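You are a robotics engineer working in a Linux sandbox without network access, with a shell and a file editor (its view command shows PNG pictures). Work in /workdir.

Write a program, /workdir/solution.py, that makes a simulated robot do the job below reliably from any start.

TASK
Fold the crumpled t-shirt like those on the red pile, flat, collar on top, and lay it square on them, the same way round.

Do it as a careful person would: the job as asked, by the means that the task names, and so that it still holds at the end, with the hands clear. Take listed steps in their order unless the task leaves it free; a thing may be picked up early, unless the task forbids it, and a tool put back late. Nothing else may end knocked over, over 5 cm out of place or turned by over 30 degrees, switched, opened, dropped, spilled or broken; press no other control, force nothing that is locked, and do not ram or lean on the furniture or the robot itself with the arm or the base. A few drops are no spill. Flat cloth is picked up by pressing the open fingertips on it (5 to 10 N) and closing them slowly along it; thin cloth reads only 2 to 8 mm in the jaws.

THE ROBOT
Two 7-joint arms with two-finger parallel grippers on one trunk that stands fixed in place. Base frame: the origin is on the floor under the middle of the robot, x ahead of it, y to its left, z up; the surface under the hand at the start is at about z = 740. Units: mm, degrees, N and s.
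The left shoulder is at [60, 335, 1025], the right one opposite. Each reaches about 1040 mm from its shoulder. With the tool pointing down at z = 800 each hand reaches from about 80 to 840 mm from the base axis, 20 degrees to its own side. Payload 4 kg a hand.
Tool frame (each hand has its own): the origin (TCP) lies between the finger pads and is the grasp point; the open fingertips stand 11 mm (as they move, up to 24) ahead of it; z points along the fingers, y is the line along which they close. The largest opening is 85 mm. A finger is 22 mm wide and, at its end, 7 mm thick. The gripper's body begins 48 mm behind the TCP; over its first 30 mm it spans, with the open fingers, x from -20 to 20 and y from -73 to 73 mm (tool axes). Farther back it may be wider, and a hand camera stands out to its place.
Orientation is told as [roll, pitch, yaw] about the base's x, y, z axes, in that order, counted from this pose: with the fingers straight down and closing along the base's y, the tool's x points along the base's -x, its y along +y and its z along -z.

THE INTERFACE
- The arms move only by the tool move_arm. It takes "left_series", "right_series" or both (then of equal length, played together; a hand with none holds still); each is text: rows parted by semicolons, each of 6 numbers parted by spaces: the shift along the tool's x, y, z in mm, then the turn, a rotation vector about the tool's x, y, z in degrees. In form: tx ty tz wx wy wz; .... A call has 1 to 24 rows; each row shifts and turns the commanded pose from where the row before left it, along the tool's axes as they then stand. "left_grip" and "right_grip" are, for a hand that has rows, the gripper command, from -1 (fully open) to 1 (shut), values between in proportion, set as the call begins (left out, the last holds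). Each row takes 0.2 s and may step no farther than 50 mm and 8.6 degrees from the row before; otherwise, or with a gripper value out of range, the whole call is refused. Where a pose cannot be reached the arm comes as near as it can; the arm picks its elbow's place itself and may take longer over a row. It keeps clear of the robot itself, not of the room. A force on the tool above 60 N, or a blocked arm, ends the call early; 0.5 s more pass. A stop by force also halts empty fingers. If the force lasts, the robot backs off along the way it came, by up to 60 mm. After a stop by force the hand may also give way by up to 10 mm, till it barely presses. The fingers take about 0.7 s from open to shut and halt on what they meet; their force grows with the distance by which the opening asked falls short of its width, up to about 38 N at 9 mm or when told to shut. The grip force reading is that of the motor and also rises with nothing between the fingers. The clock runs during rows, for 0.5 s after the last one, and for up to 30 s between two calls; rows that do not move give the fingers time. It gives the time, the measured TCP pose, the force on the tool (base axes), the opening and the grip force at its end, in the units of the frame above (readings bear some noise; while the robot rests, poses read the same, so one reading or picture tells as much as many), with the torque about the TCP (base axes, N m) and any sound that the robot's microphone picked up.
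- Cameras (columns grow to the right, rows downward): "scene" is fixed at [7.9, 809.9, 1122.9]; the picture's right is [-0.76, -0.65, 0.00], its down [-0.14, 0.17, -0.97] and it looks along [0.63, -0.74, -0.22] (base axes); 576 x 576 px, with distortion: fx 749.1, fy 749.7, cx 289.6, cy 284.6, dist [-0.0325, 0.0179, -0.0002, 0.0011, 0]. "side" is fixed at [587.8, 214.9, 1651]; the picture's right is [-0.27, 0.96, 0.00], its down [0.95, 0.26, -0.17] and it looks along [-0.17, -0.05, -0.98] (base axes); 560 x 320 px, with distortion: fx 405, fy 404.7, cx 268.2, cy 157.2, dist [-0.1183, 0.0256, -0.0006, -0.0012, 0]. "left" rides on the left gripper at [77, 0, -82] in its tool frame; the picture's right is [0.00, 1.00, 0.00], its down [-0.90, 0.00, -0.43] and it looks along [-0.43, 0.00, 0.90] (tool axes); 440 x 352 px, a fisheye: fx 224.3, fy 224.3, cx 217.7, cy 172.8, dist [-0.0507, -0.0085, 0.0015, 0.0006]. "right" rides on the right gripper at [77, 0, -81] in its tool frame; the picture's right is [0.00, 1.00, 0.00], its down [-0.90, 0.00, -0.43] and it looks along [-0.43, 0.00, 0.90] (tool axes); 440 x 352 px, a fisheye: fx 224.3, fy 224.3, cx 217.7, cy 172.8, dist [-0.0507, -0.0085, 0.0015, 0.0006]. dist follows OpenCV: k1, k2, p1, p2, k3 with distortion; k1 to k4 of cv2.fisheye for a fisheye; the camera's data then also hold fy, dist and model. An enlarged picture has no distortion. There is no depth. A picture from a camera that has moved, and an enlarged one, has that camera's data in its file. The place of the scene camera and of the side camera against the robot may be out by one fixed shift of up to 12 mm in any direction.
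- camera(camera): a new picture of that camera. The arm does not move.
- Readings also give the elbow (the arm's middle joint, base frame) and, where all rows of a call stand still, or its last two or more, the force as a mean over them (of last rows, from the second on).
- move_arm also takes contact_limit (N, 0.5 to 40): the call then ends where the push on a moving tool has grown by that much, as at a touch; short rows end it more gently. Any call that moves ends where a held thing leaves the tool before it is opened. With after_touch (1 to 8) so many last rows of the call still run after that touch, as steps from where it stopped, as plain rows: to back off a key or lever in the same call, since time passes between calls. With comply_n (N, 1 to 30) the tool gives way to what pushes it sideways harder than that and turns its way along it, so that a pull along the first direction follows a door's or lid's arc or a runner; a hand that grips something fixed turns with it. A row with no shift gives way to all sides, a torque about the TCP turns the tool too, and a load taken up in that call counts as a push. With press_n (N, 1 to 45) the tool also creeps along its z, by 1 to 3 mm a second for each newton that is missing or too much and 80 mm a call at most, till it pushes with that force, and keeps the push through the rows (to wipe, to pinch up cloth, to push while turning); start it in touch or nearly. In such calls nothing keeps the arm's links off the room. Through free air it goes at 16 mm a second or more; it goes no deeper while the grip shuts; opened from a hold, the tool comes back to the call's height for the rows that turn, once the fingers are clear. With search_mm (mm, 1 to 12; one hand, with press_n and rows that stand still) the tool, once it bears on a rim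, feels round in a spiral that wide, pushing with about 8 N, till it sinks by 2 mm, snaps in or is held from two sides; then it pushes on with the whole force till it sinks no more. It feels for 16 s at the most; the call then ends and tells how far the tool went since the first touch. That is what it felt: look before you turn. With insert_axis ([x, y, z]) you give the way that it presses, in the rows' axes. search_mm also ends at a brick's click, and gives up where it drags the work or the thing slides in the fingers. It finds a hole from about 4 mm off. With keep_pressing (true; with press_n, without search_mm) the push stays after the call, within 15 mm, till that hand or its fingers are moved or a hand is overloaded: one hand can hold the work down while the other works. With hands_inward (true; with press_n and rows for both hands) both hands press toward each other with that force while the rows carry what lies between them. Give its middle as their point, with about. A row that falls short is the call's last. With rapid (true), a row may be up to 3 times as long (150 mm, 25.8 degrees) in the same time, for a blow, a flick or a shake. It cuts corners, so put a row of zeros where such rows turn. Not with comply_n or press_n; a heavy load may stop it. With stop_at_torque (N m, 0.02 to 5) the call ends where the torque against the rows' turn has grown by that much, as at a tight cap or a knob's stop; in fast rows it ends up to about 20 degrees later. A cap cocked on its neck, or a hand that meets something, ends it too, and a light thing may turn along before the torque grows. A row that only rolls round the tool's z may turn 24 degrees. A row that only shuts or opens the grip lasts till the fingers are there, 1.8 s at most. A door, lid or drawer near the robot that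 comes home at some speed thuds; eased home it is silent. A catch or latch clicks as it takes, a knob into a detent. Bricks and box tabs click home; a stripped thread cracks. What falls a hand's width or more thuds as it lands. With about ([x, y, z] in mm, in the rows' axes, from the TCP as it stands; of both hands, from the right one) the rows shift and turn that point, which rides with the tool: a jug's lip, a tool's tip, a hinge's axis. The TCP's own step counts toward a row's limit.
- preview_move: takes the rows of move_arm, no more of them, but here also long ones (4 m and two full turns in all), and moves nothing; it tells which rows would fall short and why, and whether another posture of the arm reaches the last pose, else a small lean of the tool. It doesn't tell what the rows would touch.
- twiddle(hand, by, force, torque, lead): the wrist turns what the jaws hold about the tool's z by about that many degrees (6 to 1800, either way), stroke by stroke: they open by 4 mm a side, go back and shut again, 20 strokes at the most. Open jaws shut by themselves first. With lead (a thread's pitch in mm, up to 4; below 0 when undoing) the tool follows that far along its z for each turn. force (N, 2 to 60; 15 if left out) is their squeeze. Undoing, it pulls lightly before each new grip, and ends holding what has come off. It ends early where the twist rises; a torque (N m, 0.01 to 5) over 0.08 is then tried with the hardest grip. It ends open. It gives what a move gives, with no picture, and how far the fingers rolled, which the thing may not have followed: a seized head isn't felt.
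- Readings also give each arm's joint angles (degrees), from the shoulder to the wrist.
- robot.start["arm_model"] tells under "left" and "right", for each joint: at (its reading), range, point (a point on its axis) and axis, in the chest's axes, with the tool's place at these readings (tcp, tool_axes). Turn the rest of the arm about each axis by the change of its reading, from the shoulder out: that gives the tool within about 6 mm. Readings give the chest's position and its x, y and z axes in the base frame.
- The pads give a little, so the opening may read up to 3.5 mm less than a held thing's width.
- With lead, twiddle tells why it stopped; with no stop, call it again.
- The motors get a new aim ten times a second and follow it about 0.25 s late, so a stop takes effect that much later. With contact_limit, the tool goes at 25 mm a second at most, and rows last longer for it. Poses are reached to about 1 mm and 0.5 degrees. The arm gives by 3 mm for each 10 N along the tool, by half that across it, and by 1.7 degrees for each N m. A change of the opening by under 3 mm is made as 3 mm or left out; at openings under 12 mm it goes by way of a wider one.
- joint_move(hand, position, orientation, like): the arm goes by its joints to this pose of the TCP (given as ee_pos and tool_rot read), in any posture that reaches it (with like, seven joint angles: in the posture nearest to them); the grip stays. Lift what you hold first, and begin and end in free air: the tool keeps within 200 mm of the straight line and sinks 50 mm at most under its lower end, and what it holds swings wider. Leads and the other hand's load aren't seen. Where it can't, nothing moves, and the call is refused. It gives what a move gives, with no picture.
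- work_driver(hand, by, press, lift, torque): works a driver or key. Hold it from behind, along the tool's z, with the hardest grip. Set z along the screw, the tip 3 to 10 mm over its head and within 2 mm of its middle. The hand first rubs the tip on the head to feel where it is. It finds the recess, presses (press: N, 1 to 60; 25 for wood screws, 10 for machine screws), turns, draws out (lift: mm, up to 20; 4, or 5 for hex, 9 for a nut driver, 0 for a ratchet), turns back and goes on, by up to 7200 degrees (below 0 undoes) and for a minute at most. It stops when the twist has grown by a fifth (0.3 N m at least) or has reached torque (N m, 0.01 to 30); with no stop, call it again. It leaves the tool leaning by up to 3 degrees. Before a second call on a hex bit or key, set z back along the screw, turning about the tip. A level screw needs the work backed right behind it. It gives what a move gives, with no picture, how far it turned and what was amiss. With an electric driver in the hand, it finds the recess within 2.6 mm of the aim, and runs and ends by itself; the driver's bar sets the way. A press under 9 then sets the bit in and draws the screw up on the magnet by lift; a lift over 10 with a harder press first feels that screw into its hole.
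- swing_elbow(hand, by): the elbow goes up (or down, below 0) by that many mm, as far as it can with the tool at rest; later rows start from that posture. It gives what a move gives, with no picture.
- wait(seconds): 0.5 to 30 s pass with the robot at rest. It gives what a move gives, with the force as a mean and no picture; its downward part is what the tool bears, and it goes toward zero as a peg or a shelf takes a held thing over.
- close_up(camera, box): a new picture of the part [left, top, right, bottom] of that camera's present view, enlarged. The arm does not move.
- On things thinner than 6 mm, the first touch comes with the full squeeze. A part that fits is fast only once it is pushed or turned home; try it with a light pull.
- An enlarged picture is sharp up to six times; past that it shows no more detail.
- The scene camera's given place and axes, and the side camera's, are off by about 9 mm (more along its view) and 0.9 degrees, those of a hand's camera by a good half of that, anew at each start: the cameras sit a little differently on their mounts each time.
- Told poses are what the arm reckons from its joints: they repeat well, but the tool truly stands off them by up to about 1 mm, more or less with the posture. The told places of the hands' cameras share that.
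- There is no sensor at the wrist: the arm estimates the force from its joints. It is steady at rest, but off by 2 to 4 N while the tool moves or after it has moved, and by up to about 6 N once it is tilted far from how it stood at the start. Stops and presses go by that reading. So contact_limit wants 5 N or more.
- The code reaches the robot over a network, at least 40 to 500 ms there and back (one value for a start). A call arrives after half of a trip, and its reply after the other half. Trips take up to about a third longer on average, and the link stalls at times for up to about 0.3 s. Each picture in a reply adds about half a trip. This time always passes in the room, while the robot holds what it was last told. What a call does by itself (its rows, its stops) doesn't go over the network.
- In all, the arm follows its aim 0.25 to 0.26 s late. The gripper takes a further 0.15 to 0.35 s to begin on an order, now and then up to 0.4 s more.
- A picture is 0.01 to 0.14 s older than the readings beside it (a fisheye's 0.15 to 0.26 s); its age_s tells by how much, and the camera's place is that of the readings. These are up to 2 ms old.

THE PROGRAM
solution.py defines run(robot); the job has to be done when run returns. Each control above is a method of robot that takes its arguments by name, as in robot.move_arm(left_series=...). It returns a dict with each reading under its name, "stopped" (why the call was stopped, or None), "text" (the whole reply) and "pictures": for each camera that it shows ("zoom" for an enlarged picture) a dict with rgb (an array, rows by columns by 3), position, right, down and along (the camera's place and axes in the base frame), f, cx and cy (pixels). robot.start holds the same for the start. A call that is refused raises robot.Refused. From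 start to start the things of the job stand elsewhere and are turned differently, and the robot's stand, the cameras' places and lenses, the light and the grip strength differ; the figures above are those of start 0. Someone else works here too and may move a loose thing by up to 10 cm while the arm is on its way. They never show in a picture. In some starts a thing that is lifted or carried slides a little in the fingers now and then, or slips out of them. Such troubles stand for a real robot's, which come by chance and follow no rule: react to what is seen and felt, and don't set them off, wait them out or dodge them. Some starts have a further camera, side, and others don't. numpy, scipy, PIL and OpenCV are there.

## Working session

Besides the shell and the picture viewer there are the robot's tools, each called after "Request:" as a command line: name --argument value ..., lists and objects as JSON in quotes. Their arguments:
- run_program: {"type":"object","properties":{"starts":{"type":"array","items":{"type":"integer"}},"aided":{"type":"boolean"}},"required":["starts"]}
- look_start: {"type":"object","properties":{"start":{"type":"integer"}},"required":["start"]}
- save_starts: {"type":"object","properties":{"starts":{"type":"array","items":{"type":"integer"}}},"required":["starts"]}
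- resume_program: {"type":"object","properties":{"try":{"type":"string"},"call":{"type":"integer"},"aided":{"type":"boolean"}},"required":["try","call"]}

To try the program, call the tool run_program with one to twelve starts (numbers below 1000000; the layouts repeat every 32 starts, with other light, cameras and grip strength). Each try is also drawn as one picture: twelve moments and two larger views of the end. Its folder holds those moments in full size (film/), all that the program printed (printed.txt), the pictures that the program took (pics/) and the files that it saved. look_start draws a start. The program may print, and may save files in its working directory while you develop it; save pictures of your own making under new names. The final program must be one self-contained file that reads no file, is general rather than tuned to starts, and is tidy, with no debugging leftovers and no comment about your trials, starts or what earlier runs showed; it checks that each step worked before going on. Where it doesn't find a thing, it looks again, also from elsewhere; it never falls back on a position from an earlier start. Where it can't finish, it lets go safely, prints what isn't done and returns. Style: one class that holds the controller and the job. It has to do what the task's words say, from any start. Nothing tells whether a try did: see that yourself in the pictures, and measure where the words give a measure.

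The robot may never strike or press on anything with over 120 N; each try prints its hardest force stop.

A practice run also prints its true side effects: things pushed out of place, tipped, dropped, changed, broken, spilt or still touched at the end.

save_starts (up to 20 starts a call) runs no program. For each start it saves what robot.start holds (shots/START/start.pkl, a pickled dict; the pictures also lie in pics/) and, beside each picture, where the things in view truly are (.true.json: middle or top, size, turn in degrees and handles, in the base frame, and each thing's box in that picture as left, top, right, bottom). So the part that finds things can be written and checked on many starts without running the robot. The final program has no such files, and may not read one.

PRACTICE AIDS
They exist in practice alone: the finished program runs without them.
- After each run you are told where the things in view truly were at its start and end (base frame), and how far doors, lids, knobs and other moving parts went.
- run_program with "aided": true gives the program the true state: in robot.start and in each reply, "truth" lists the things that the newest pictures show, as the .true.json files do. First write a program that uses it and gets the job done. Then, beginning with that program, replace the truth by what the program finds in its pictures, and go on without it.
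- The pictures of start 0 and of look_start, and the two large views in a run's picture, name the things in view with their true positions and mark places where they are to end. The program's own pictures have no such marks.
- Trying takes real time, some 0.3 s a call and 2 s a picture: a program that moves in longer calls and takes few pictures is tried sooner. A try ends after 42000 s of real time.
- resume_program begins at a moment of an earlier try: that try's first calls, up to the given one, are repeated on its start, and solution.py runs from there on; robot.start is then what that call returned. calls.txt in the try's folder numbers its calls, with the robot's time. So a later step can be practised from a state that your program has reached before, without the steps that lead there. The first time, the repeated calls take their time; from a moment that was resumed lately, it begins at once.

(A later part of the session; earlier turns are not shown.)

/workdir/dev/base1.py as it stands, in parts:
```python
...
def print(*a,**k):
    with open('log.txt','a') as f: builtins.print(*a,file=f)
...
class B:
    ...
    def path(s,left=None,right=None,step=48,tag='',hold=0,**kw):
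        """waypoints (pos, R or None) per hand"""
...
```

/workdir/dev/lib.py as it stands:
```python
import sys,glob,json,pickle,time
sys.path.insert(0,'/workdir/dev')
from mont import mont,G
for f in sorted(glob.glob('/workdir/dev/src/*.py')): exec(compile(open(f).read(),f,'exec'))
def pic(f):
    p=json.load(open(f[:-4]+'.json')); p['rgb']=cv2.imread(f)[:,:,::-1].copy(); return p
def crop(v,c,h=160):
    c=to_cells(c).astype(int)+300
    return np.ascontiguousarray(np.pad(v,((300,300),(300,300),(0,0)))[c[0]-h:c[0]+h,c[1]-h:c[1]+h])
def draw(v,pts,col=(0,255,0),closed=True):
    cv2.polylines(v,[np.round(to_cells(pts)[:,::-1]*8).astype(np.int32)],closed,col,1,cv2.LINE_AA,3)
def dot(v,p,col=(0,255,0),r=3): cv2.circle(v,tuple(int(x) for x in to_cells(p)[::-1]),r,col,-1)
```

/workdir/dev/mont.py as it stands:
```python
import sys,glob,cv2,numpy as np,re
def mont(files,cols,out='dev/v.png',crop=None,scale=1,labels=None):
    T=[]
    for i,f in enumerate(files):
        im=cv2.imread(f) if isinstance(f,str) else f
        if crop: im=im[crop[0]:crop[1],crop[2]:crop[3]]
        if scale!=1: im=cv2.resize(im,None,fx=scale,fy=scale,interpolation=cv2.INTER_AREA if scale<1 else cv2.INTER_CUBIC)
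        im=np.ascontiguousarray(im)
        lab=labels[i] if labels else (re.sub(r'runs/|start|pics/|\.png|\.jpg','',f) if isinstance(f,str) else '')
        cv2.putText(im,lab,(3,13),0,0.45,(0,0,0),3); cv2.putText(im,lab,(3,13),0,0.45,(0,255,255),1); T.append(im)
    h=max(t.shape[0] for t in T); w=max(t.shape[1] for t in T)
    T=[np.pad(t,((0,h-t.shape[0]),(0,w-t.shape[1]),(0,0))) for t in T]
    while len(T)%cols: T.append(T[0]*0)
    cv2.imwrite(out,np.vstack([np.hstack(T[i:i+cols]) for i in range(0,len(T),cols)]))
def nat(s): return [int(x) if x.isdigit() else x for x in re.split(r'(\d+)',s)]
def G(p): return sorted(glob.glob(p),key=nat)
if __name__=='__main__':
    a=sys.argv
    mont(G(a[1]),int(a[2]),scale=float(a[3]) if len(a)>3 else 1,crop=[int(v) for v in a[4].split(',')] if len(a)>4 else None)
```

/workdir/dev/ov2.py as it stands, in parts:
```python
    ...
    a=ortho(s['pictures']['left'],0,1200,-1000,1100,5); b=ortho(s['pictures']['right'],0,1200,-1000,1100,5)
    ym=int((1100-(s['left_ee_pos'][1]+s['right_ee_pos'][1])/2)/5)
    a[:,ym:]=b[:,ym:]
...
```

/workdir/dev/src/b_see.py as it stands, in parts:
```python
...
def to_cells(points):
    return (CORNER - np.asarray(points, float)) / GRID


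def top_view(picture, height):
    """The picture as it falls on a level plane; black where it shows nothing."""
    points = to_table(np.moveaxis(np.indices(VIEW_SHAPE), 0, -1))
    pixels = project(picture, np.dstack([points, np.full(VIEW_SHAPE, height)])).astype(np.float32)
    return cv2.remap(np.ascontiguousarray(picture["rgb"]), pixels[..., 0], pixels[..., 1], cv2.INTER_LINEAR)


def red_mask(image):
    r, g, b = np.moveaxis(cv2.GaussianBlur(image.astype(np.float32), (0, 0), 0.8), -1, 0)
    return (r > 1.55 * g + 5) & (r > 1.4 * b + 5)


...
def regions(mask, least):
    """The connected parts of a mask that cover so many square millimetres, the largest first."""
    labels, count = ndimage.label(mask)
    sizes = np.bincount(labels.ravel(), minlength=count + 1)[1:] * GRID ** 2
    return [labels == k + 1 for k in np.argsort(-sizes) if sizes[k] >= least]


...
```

View /workdir/dev/v.png

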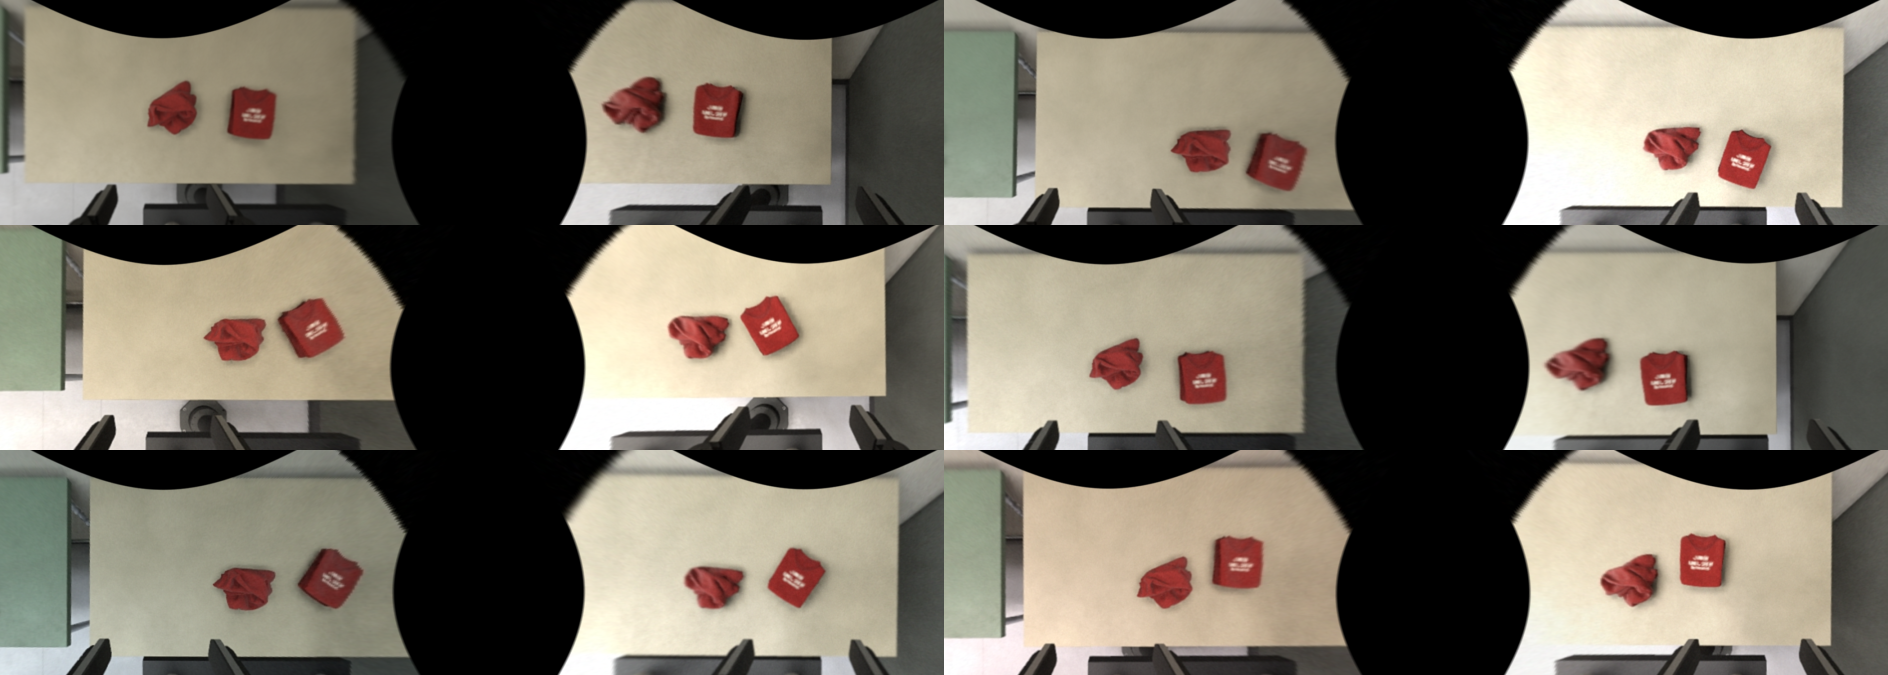

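```bash
cd /workdir && python3 - <<'P'
import sys; sys.path.insert(0,'dev')
from lib import *
T=[]
for k in (7,9,0):
    f=[f for f in G(f'runs/014_start{k}/pics/*_right.png') if '000_' not in f][0]
    v=top_view(pic(f),0)
    for y in range(-1000,0,100): draw(v,np.array([[1100,y],[1050,y]]),(255,255,0)); cv2.putText(v,str(y),(int(to_cells([0,y])[1])-20,40),0,0.4,(255,255,0))
    T.append(v[:,500:,::-1])
T+=[cv2.imread(f'shots/{k}/pics/000_scene.png') for k in (7,26,21)]
mont(T,3,scale=0.9)
for k in (7,26,21,14,9):
    s=pickle.load(open(f'shots/{k}/start.pkl','rb')); print(k,s['right_ee_pos'],s['right_elbow'],s['left_ee_pos'])
P
```

```text
7 [453.9, 74.2, 1056.1] [237.9, -155.1, 1362.9] [458.2, 596.8, 1044.1]
26 [369.4, 71.2, 974.9] [187.0, -163.2, 1389.1] [429.1, 493.8, 1071.9]
21 [376.5, 2.2, 1051.9] [163.9, -222.9, 1418.1] [456.7, 512.9, 1042.5]
14 [372.1, 53.9, 1019.7] [183.0, -187.0, 1400.9] [516.0, 547.8, 1023.8]
9 [374.0, 37.2, 1071.7] [176.1, -205.0, 1410.1] [456.3, 625.1, 1038.2]
```

View /workdir/dev/v.png

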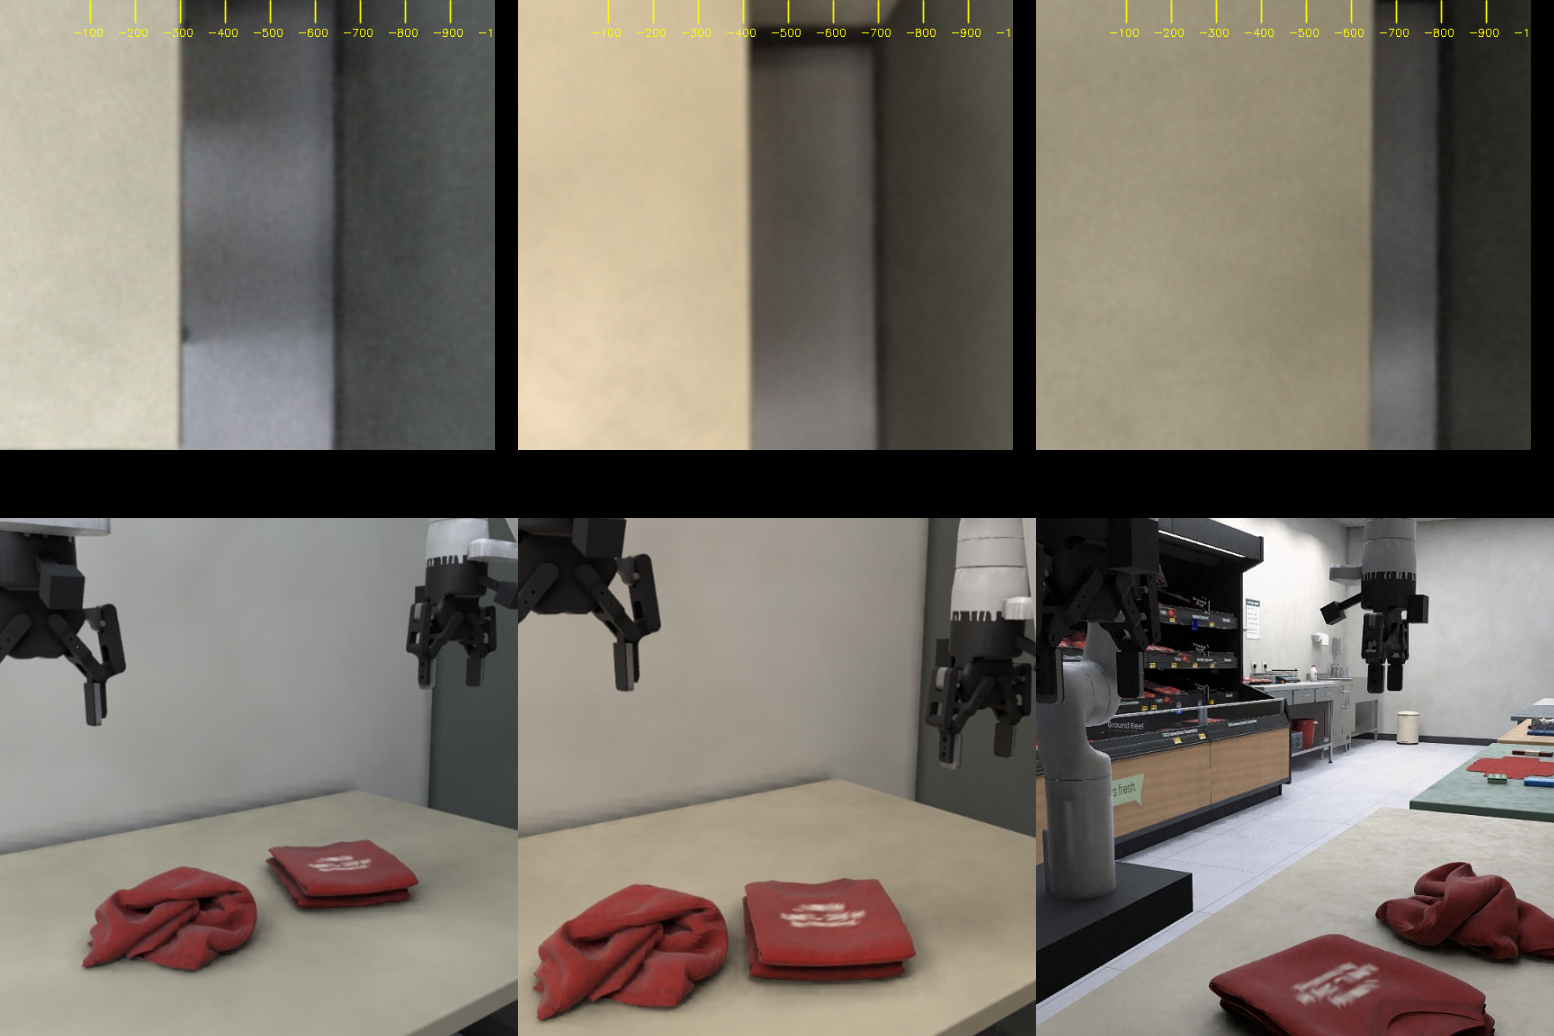

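```bash
cd /workdir && python3 - <<'P'
import pickle
s=pickle.load(open('shots/0/start.pkl','rb'))
for h in('left','right'):
    m=s['arm_model'][h]; print(h,{k:v for k,v in m.items() if k!='joints'} if isinstance(m,dict) else '')
    for j in (m['joints'] if isinstance(m,dict) and 'joints' in m else []): print('  ',j['at'],j['range'])
print([k for k in s])
for k in range(0,32,3):
    s=pickle.load(open(f'shots/{k}/start.pkl','rb')); print(k,s['left_tool_rot'],s['left_joint angles'],s['right_tool_rot'],s['right_joint angles'])
P
head -c 1500 runs/014_start1/calls.txt; echo; cat runs/014_start1/printed.txt | head; cat dev/kin.py | head -60
```

```text
left {'at': [3.43, 14.35, 43.55, 82.41, -9.84, 87.13, -140.31], 'range': [[-175.0, 175.0], [-126.0, 126.0], [-175.0, 175.0], [2.0, 145.0], [-175.0, 175.0], [-117.0, 117.0], [-175.0, 175.0]], 'point': [[60.0, 330.0, -128.4], [60.3, 335.4, 0.0], [112.8, 338.6, 203.8], [168.8, 330.6, 406.5], [332.9, 458.8, 395.0], [414.4, 526.2, 389.7], [414.5, 526.1, 222.2]], 'axis': [[0.0, 0.0, -1.0], [0.0598, 0.9982, 0.0], [0.2475, -0.0148, 0.9688], [-0.6229, 0.7634, 0.1708], [0.7683, 0.6381, -0.0501], [-0.6389, 0.7693, 0.0002], [-0.0001, 0.0001, -1.0]], 'slides': [False, False, False, False, False, False, False], 'tcp': [414.5, 526.1, 80.2], 'tool_axes': [[-1.0, -0.0004, 0.0001], [-0.0004, 1.0, 0.0001], [-0.0001, 0.0001, -1.0]]}
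right {'at': [49.74, 24.89, 0.27, 76.11, -0.12, 78.96, 130.56], 'range': [[-175.0, 175.0], [-126.0, 126.0], [-175.0, 175.0], [2.0, 145.0], [-175.0, 175.0], [-117.0, 117.0], [-175.0, 175.0]], 'point': [[60.0, -330.0, -128.4], [64.1, -333.5, 0.0], [126.2, -270.0, 190.8], [178.6, -198.3, 381.7], [306.7, -38.7, 341.9], [374.1, 40.5, 321.7], [374.0, 40.7, 154.2]], 'axis': [[0.0, 0.0, 1.0], [-0.7631, 0.6463, 0.0], [-0.272, -0.3212, -0.9071], [-0.7603, 0.6495, -0.002], [-0.6379, -0.7461, 0.1909], [-0.7601, 0.6498, 0.0], [-0.0004, -0.0005, 1.0]], 'slides': [False, False, False, False, False, False, False], 'tcp': [374.1, 40.7, 12.2], 'tool_axes': [[-1.0, -0.0005, -0.0004], [-0.0005, 1.0, 0.0005], [0.0004, 0.0005, -1.0]]}
['stopped', 'text', 't', 'left_ee_pos', 'left_tool_rot', 'left_ft_force', 'left_wrist_torque', 'left_width', 'left_grasp_force', 'left_joint angles', 'left_elbow', 'right_ee_pos', 'right_tool_rot', 'right_ft_force', 'right_wrist_torque', 'right_width', 'right_grasp_force', 'right_joint angles', 'right_elbow', 'chest position', 'chest axes', 'pictures', 'arm_model']
0 [0.0, 0.0, 0.0] [3.4, 14.4, 43.5, 82.4, -9.8, 87.1, -140.3] [0.0, 0.0, 0.0] [49.7, 24.9, 0.3, 76.1, -0.1, 79.0, 130.6]
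3 [0.0, 0.0, 0.0] [16.3, 12.2, 45.5, 86.5, -8.7, 84.9, -150.7] [0.0, 0.0, 0.1] [52.0, 27.7, 1.2, 78.1, -0.6, 74.1, 129.3]
6 [0.0, 0.0, 0.0] [28.4, 21.0, 58.1, 90.5, -18.1, 78.6, -148.4] [0.0, 0.0, 0.0] [51.4, 23.1, 4.7, 76.0, -1.9, 81.0, 133.3]
9 [0.0, -0.1, 0.0] [-22.6, 26.6, 23.4, 74.8, -10.4, 80.6, -134.5] [0.0, 0.0, 0.0] [49.0, 23.9, -0.5, 71.3, 0.2, 84.8, 130.6]
12 [-0.1, 0.1, 0.2] [16.5, 20.7, -21.6, 72.1, 7.3, 88.5, 142.9] [0.0, 0.0, 0.0] [-34.2, 33.7, -75.4, 84.3, 32.5, 86.7, 139.5]
15 [0.0, 0.0, 0.0] [-10.6, 5.5, 25.9, 93.6, -2.4, 81.5, -143.3] [0.1, 0.0, 0.0] [47.5, 21.1, 1.0, 74.5, -0.4, 84.4, 133.3]
18 [0.0, 0.0, 0.1] [-17.1, 26.5, 23.8, 81.5, -10.8, 74.3, -138.5] [0.1, 0.0, 0.0] [49.0, 23.9, -0.1, 75.2, 0.0, 80.8, 131.0]
21 [0.0, -0.1, -0.1] [3.8, 20.5, 41.3, 86.4, -13.7, 78.2, -141.5] [0.1, 0.0, 0.0] [47.9, 20.7, 2.5, 79.7, -0.9, 79.5, 134.6]
24 [0.0, 0.0, 0.1] [1.7, 14.2, -27.5, 87.9, 6.6, 79.6, 150.3] [0.0, 0.1, 0.0] [-5.3, 31.4, -41.4, 79.4, 20.7, 76.9, 143.4]
27 [0.1, -0.1, 0.0] [22.4, 28.0, 63.0, 85.6, -25.0, 81.6, -138.5] [0.1, 0.0, 0.0] [49.3, 24.8, 0.3, 78.6, -0.2, 76.6, 131.0]
30 [0.0, 0.0, 0.0] [-6.2, 26.9, -37.8, 77.6, 16.4, 80.9, 148.9] [0.0, 0.0, 0.1] [-29.5, 34.0, -67.6, 88.8, 31.7, 78.7, 139.1]
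1 7.5 s joint_move
2 14.7 s joint_move
3 15.7 s wait
4 15.8 s camera
5 15.9 s camera
6 17.5 s move_arm
7 17.5 s camera
8 17.6 s close_up
9 19.3 s move_arm
10 19.3 s camera
11 19.4 s close_up
12 19.6 s preview_move
13 19.6 s preview_move

class Arm:
    def __init__(s,start,h):
        m=start['arm_model'][h]; s.at=np.radians(m['at']); s.rng=np.radians(m['range'])
        c=np.array(start['chest position']); A=np.array(start['chest axes']).T
        s.pt=np.array(m['point'])@A.T+c; s.ax=np.array(m['axis'])@A.T; s.ax/=np.linalg.norm(s.ax,axis=1)[:,None]
        s.tcp=A@np.array(m['tcp'])+c; s.R=A@np.array(m['tool_axes']).T
    def fk(s,q):
        R=np.eye(3); t=np.zeros(3); P=[];Ax=[]
        for i in range(7):
            p=R@s.pt[i]+t; a=R@s.ax[i]; P.append(p); Ax.append(a)
            Q=cv2.Rodrigues(a*(q[i]-s.at[i]))[0]; R=Q@R; t=Q@(t-p)+p
        return R@s.tcp+t,R@s.R,np.array(P),np.array(Ax)
    def ik(s,p,R,q,it=60):
        q=np.array(q,float)
        for _ in range(it):
            x,Rx,P,A=s.fk(q); e=np.r_[(p-x)/300,cv2.Rodrigues(R@Rx.T)[0].ravel()]
            if np.linalg.norm(e)<1e-3: break
            J=np.vstack([np.cross(A,x-P).T/300,A.T])
            dq=J.T@np.linalg.solve(J@J.T+1e-3*np.eye(6),e); dq*=min(1,0.3/np.abs(dq).max())
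            q=np.clip(q+dq,s.rng[:,0],s.rng[:,1])
        return q,np.linalg.norm(e)*300
```

```bash
cd /workdir && ls runs; for d in runs/00[2-9]* runs/01[0-3]*; do echo $d $(ls $d/*.png 2>/dev/null | wc -l) $(tail -1 $d/calls.txt | cut -c1-60); done; nproc; free -g
```

```text
003_start4
004_start1
004_start11
004_start13
004_start19
004_start30
004_start31
004_start4
004_start8
005_start1
005_start11
005_start12
005_start13
005_start16
005_start19
005_start22
005_start23
005_start30
005_start31
005_start4
005_start8
006_start1
006_start11
006_start12
006_start13
006_start17
006_start19
006_start23
006_start30
006_start31
006_start4
006_start5
006_start8
007_start8
008_start8
009_start8
010_start8
011_start8
012_start8
013_start8
014_start0
014_start1
014_start10
014_start11
014_start2
014_start3
014_start4
014_start5
014_start6
014_start7
014_start8
014_start9
runs/003_start4 1 15 22.8 s camera
runs/004_start1 3 14 39.7 s camera
runs/004_start11 3 14 42.7 s camera
runs/004_start13 3 14 42.1 s camera
runs/004_start19 3 14 39.4 s camera
runs/004_start30 3 14 47.8 s camera
runs/004_start31 3 14 41.8 s camera
runs/004_start4 3 14 41.7 s camera
runs/004_start8 3 14 41.4 s camera
runs/005_start1 7 45 111.5 s close_up
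runs/005_start11 7 43 93.5 s close_up
runs/005_start12 7 43 98.0 s close_up
runs/005_start13 7 43 96.1 s close_up
runs/005_start16 7 43 117.4 s close_up
runs/005_start19 7 43 93.0 s close_up
runs/005_start22 7 43 100.8 s close_up
runs/005_start23 7 43 91.4 s close_up
runs/005_start30 7 43 111.2 s close_up
runs/005_start31 7 45 94.3 s close_up
runs/005_start4 7 43 98.3 s close_up
runs/005_start8 7 45 99.5 s close_up
runs/006_start1 6 28 71.1 s close_up
runs/006_start11 4 19 50.0 s camera
runs/006_start12 2 7 22.5 s move_arm
runs/006_start13 7 36 92.0 s close_up
runs/006_start17 6 28 80.3 s close_up
runs/006_start19 4 19 50.5 s camera
runs/006_start23 6 28 66.0 s close_up
runs/006_start30 6 28 87.9 s close_up
runs/006_start31 7 36 94.7 s close_up
runs/006_start4 6 28 77.5 s close_up
runs/006_start5 7 36 95.5 s close_up
runs/006_start8 6 28 72.2 s close_up
runs/007_start8 5 52 115.0 s close_up
runs/008_start8 4 48 114.8 s close_up
runs/009_start8 3 46 116.0 s close_up
runs/010_start8 1 23 64.0 s move_arm
runs/011_start8 7 47 119.2 s close_up
runs/012_start8 3 59 143.6 s camera
runs/013_start8 3 61 139.5 s close_up
2
               total        used        free      shared  buff/cache   available
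Mem:               3           0           3           0           0           3
Swap:              0           0           0
```

```bash
cd /workdir && ls runs/005_start1 runs/006_start5; sed -n '/^def run/,$p' runs/005_start1/solution.py; echo ------; sed -n '/^def strip/,$p' runs/006_start5/solution.py | head -120
```

```text
runs/005_start1:
calls.txt
film
film.png
log.txt
o01_heap.png
o02_A.png
o03_B.png
o04_C.png
o05_D.png
pics
printed.txt
solution.py
zoom.png

runs/006_start5:
calls.txt
film
film.png
log.txt
o01_heap.png
o02_B.png
o03_C.png
o04_SS.png
o05_HH.png
pics
printed.txt
solution.py
zoom1.png
def run(robot):
    b=B(robot); t=b.truth(); c=np.array(t['centre']); k=[1,4,8,11,13,19,30,31,12,22,16,23].index(b.id)
    home(b)
    F=dict(rapid=True,step=120,hold=1)
    b.path(left=[pose_at('left',[c[0]+20,c[1]+60,1150],-20)],tag='look',**F)
    o=look(b,'left','heap'); m=biggest(redmask(o),c[:2])
    if k<8:
        a=[70,100,290,330,180,130,20,230][k]; g,d=tip_of(m,lambda P:P@unit(a))
    else:
        g=np.array(t['neck'][:2]); d=ang(g-c[:2])
    pinch(b,{'left':(g,d)})
    b.path(left=[([*g,880],None),([520,60,1100],ori(-20,25)),([520,0,1260],ori(-20,45)),pose_at('left',[520,260,900],0),pose_at('left',[520,430,790],0)],tag='hang lay')
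    b.path(right=[([470,20,1120],ori(60,15))],tag='look',**F)
    o=look(b,'right','A'); H=b.pose('left')[0][:2]; m=biggest(redmask(o),H-[0,200])
    g,d=tip_of(m,lambda P:np.linalg.norm(P-H,axis=1))
    pinch(b,{'right':(g,d)})
    b.still('left',1,left_grip=grip(40),tag='open')
    b.path(left=[([520,430,900],None),([450,500,1150],ori(0))],tag='up',**F)
    b.path(right=[([*g,900],None),([520,250,1150],ori(50,45)),([520,300,1280],ori(50,55)),pose_at('right',[520,40,900],20),pose_at('right',[520,-130,790],0)],tag='hang lay')
    b.path(left=[([470,300,1150],ori(-30,15))],tag='look',**F)
    o=look(b,'left','B'); H=b.pose('right')[0][:2]; m=biggest(redmask(o),H+[0,200])
    g,d=tip_of(m,lambda P:np.linalg.norm(P-H,axis=1))
    pinch(b,{'left':(g,d)})
    def two(name,extra):
        l,r=b.pose('left')[0],b.pose('right')[0]; D=np.linalg.norm((l-r)[:2]); print('D',D); yc=140
        def at(x,z,D,t): return dict(left=([x,yc+D/2,z],ori(-10,t)),right=([x,yc-D/2,z],ori(10,t)))
        def seq(*A): return {h:[a[h] for a in A] for h in SH}
        b.path(**seq(dict(left=(l+[0,0,80],None),right=(r+[0,0,80],None)),at(680,1230,D,40)),tag='lift'); 
        b.path(**seq(at(680,1230,D+extra,40)),contact_limit=5,tag='stretch')
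        b.still(['left','right'],2,tag='rest')
        l,r=b.pose('left')[0],b.pose('right')[0]; D=np.linalg.norm((l-r)[:2])-10; print('D',D)
        b.cam('scene'); b.truth()
        b.path(**seq(at(750,1130,D,35),at(480,850,D,0),at(350,780,D,0)),tag='lay')
    two('C',80)
    b.still('left',1,left_grip=grip(40),tag='open')
    l=b.pose('left')[0]
    b.path(left=[(l+[0,0,100],None),([450,250,1200],ori(0,10))],tag='look',**F)
    o=look(b,'left','C'); m=biggest(redmask(o),np.array([450,140]))
    g,d=tip_of(m,lambda P:P[:,0])
    if g[1]<60:
        b.still('right',1,right_grip=grip(40),tag='open')
        r=b.pose('right')[0]; b.path(right=[(r+[0,0,100],None)],tag='up')
        g2,d2=tip_of(m,lambda P:P[:,1]-0.5*P[:,0])
        pinch(b,{'left':(g2,d2),'right':(g,d)})
    else: pinch(b,{'left':(g,d)})
    two('D',120)
    b.still(['left','right'],1,left_grip=grip(40),right_grip=grip(40),tag='open')
    l,r=b.pose('left')[0],b.pose('right')[0]
    b.path(left=[(l+[0,0,100],None),([520,170,1230],ori(0,12))],right=[(r+[0,0,100],None),([400,-300,1100],ori(0,0))],tag='look',**F)
    look(b,'left','D')
    r=b.call('close_up',camera='left',box=[70,0,370,240]); cv2.imwrite('zoom.png',ortho(r['pictures']['zoom'])[:,:,::-1])
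------
```

```bash
cd /workdir && sed -n '/^def run/,$p' runs/006_start5/solution.py; python3 - <<'P'
import sys; sys.path.insert(0,'dev')
from lib import *
print(cv2.imread('runs/005_start1/o03_B.png').shape)
fs=[]
for k in [1,4,8,11,13,19,30,31,12,22,16,23]:
    fs+=[f'runs/005_start{k}/{n}.png' for n in('o03_B','o04_C','o05_D')]
mont(fs,6,scale=0.42)
P
```

```text
def run(robot):
    b=B(robot); t=b.truth(); c=np.array(t['centre']); k=[1,4,8,11,13,19,30,31,12,23,17,5].index(b.id)
    py=min(x['centre'][1] for x in robot.start['truth']['things']) if isinstance(robot.start['truth'],dict) else min(x['centre'][1] for x in robot.start['truth'])
    yc=max(py+440,110); fast=k%3==0
    home(b); BOTH=['left','right']
    def see(h,name):
        o=look(b,h,name); t=b.truth(); return biggest(redmask(o),np.array(t['centre'][:2])),np.array(t['own_corners'])[:,:2]
    def take(G):
        for inset in(20,30,40):
            todo={h:corner(m,p,inset) for h,(m,p) in G.items() if inset==20 or b.last[h+'_width']<0.6}
            if pinch(b,todo,fast=fast and inset==20): return
            print('MISS',inset)
        raise SystemExit
    def rel(hs,then):
        b.still(hs,1,**{h+'_grip':grip(36) for h in hs},tag='open')
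        b.path(**{h:[(b.pose(h)[0]+[0,0,110],None),then[h]] for h in hs},tag='up',**F,hold=1)
    VIEW=([450,yc+30,1240],ori(0,12)); PARK=([380,-380,1100],ori(0,0))
    def two(D,L,mode,ang0=90):
        l,r=b.pose('left'),b.pose('right'); turn=wrap(90-ang((l[0]-r[0])[:2])); D0=min(D,np.linalg.norm((l[0]-r[0])[:2]))
        yw={'left':wrap(yaw_of(l[1])+turn),'right':wrap(yaw_of(r[1])+turn)}; print('two',D,D0,turn,yw)
        yw={h:np.clip(v,-80,80) for h,v in yw.items()}
        def at(x,z,D,t):
            o={}
            for h,s in(('left',1),('right',-1)):
                p=[x,yc+s*D/2,z]
                for tt in range(t,65,3):
                    R=ori(yw[h],tt,az(h,p)*0.7)
                    if np.linalg.norm(p-309.5*R[:,2]-SH[h])<715: break
                o[h]=(p,R)
            return o
        def seq(*A): return {h:[a[h] for a in A] for h in SH}
        up=dict(left=(l[0]+[0,0,90],None),right=(r[0]+[0,0,90],None)); top=770+L+20
        if mode=='in':
            b.path(**seq(up,at(600,top,D,20),at(340+L+30,top-30,D,20)),tag='lift',step=49)
            b.path(**seq(at(420,830,D,0),at(340,775,D,0)),tag='lay')
        elif mode=='out':
            b.path(**seq(up,at(420,top,D,10),at(300,top-30,D,0)),tag='lift',step=49)
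            b.path(**seq(at(300+L-40,830,D,0),at(330+L,775,D,0)),tag='lay')
        elif mode=='fling':
            b.path(**seq(up,at(420,top,D,20)),tag='lift',step=49)
            b.path(**seq(at(720,top-40,D,30),at(480,860,D,5),at(340,778,D,0)),tag='fling',rapid=True,step=145)
    b.path(right=[pose_at('right',[c[0]-20,c[1]-40,1150],20)],tag='look',**F,hold=1)
    m,C=see('right','heap')
    u=C[3]-c[:2]; g,d=tip_of(m,lambda P:P@u,16)
    if not pinch(b,{'right':(g,d)}): return
    b.path(right=[([*g,900],None),([500,yc+130,1150],ori(40,40)),([500,yc+240,1270],ori(45,52)),pose_at('right',[500,yc-80,900],20),pose_at('right',[500,yc-240,785],0)],left=[([400,yc+500,1150],None)],tag='hang lay')
    b.path(left=[([450,yc+180,1150],ori(-30,15))],tag='look',**F,hold=1)
    m,C=see('left','B'); H=b.pose('right')[0][:2]
    dist=np.linalg.norm(C-H,axis=1); j=2 if dist[2]>dist[1]-5 else 1
    take({'left':(m,C[j])})
    if j==1:
        two(470,300,'in'); rel(['left'],{'left':VIEW}); m,C=see('left','C'); take({'left':(m,C[2])})
    two(440,340,['in','fling'][k%2]); rel(BOTH,{'left':VIEW,'right':PARK}); m,C=see('left','SS')
    def pair(i,j):
        if C[i][1]<C[j][1]: i,j=j,i
        take({'left':(m,C[i]),'right':(m,C[j])})
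    pair(0,1); two(290,420,['in','fling','out'][k//4]); rel(BOTH,{'left':VIEW,'right':PARK}); m,C=see('left','HH')
    r=b.call('close_up',camera='left',box=[60,0,380,260]); cv2.imwrite('zoom1.png',ortho(r['pictures']['zoom'])[:,:,::-1])
(500, 900, 3)
```

View /workdir/dev/v.png

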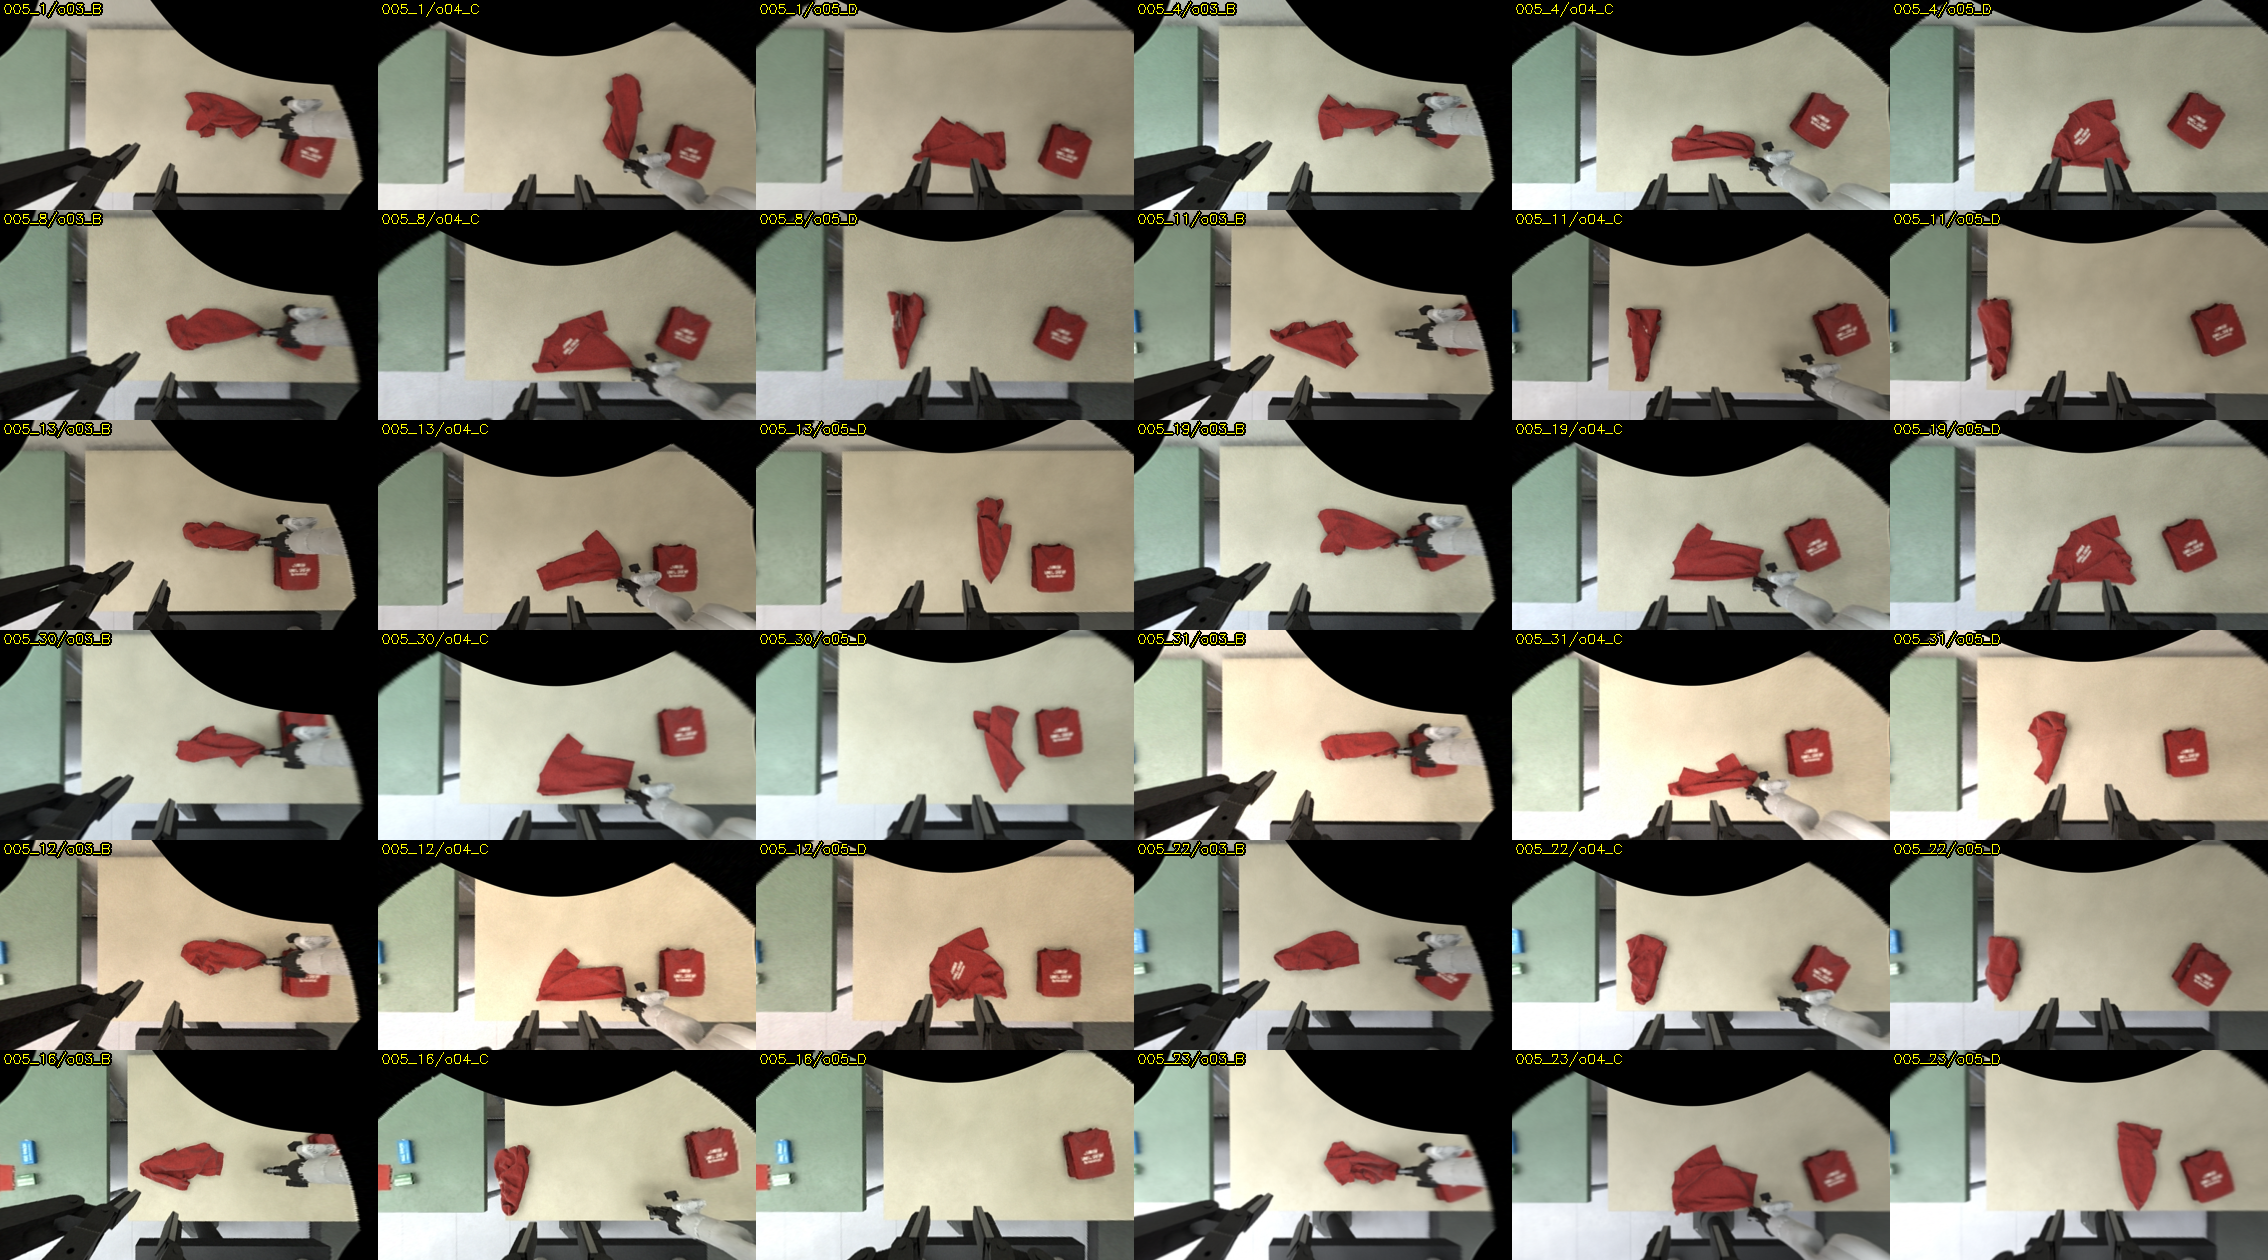

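```bash
cd /workdir && python3 - <<'P'
import sys; sys.path.insert(0,'dev')
from lib import *
fs=[];lab=[]
for k in [1,4,8,13,30,31,23,17,5,11,19]:
    for f in G(f'runs/006_start{k}/o0*.png')[1:]:
        im=cv2.imread(f); m=red_mask(im[...,::-1]); m[:,:100]=0
        R=[r for r in regions(m,5000)]; r=min(R,key=lambda r:np.argwhere(r)[:,1].mean()); c=np.argwhere(r).mean(0).astype(int)+200
        fs.append(np.pad(im,((200,200),(200,200),(0,0)))[c[0]-140:c[0]+140,c[1]-140:c[1]+140]); lab.append(f'{k} {f[-8:-4]}')
mont(fs,7,labels=lab)
P
```

```text
(no output)
```

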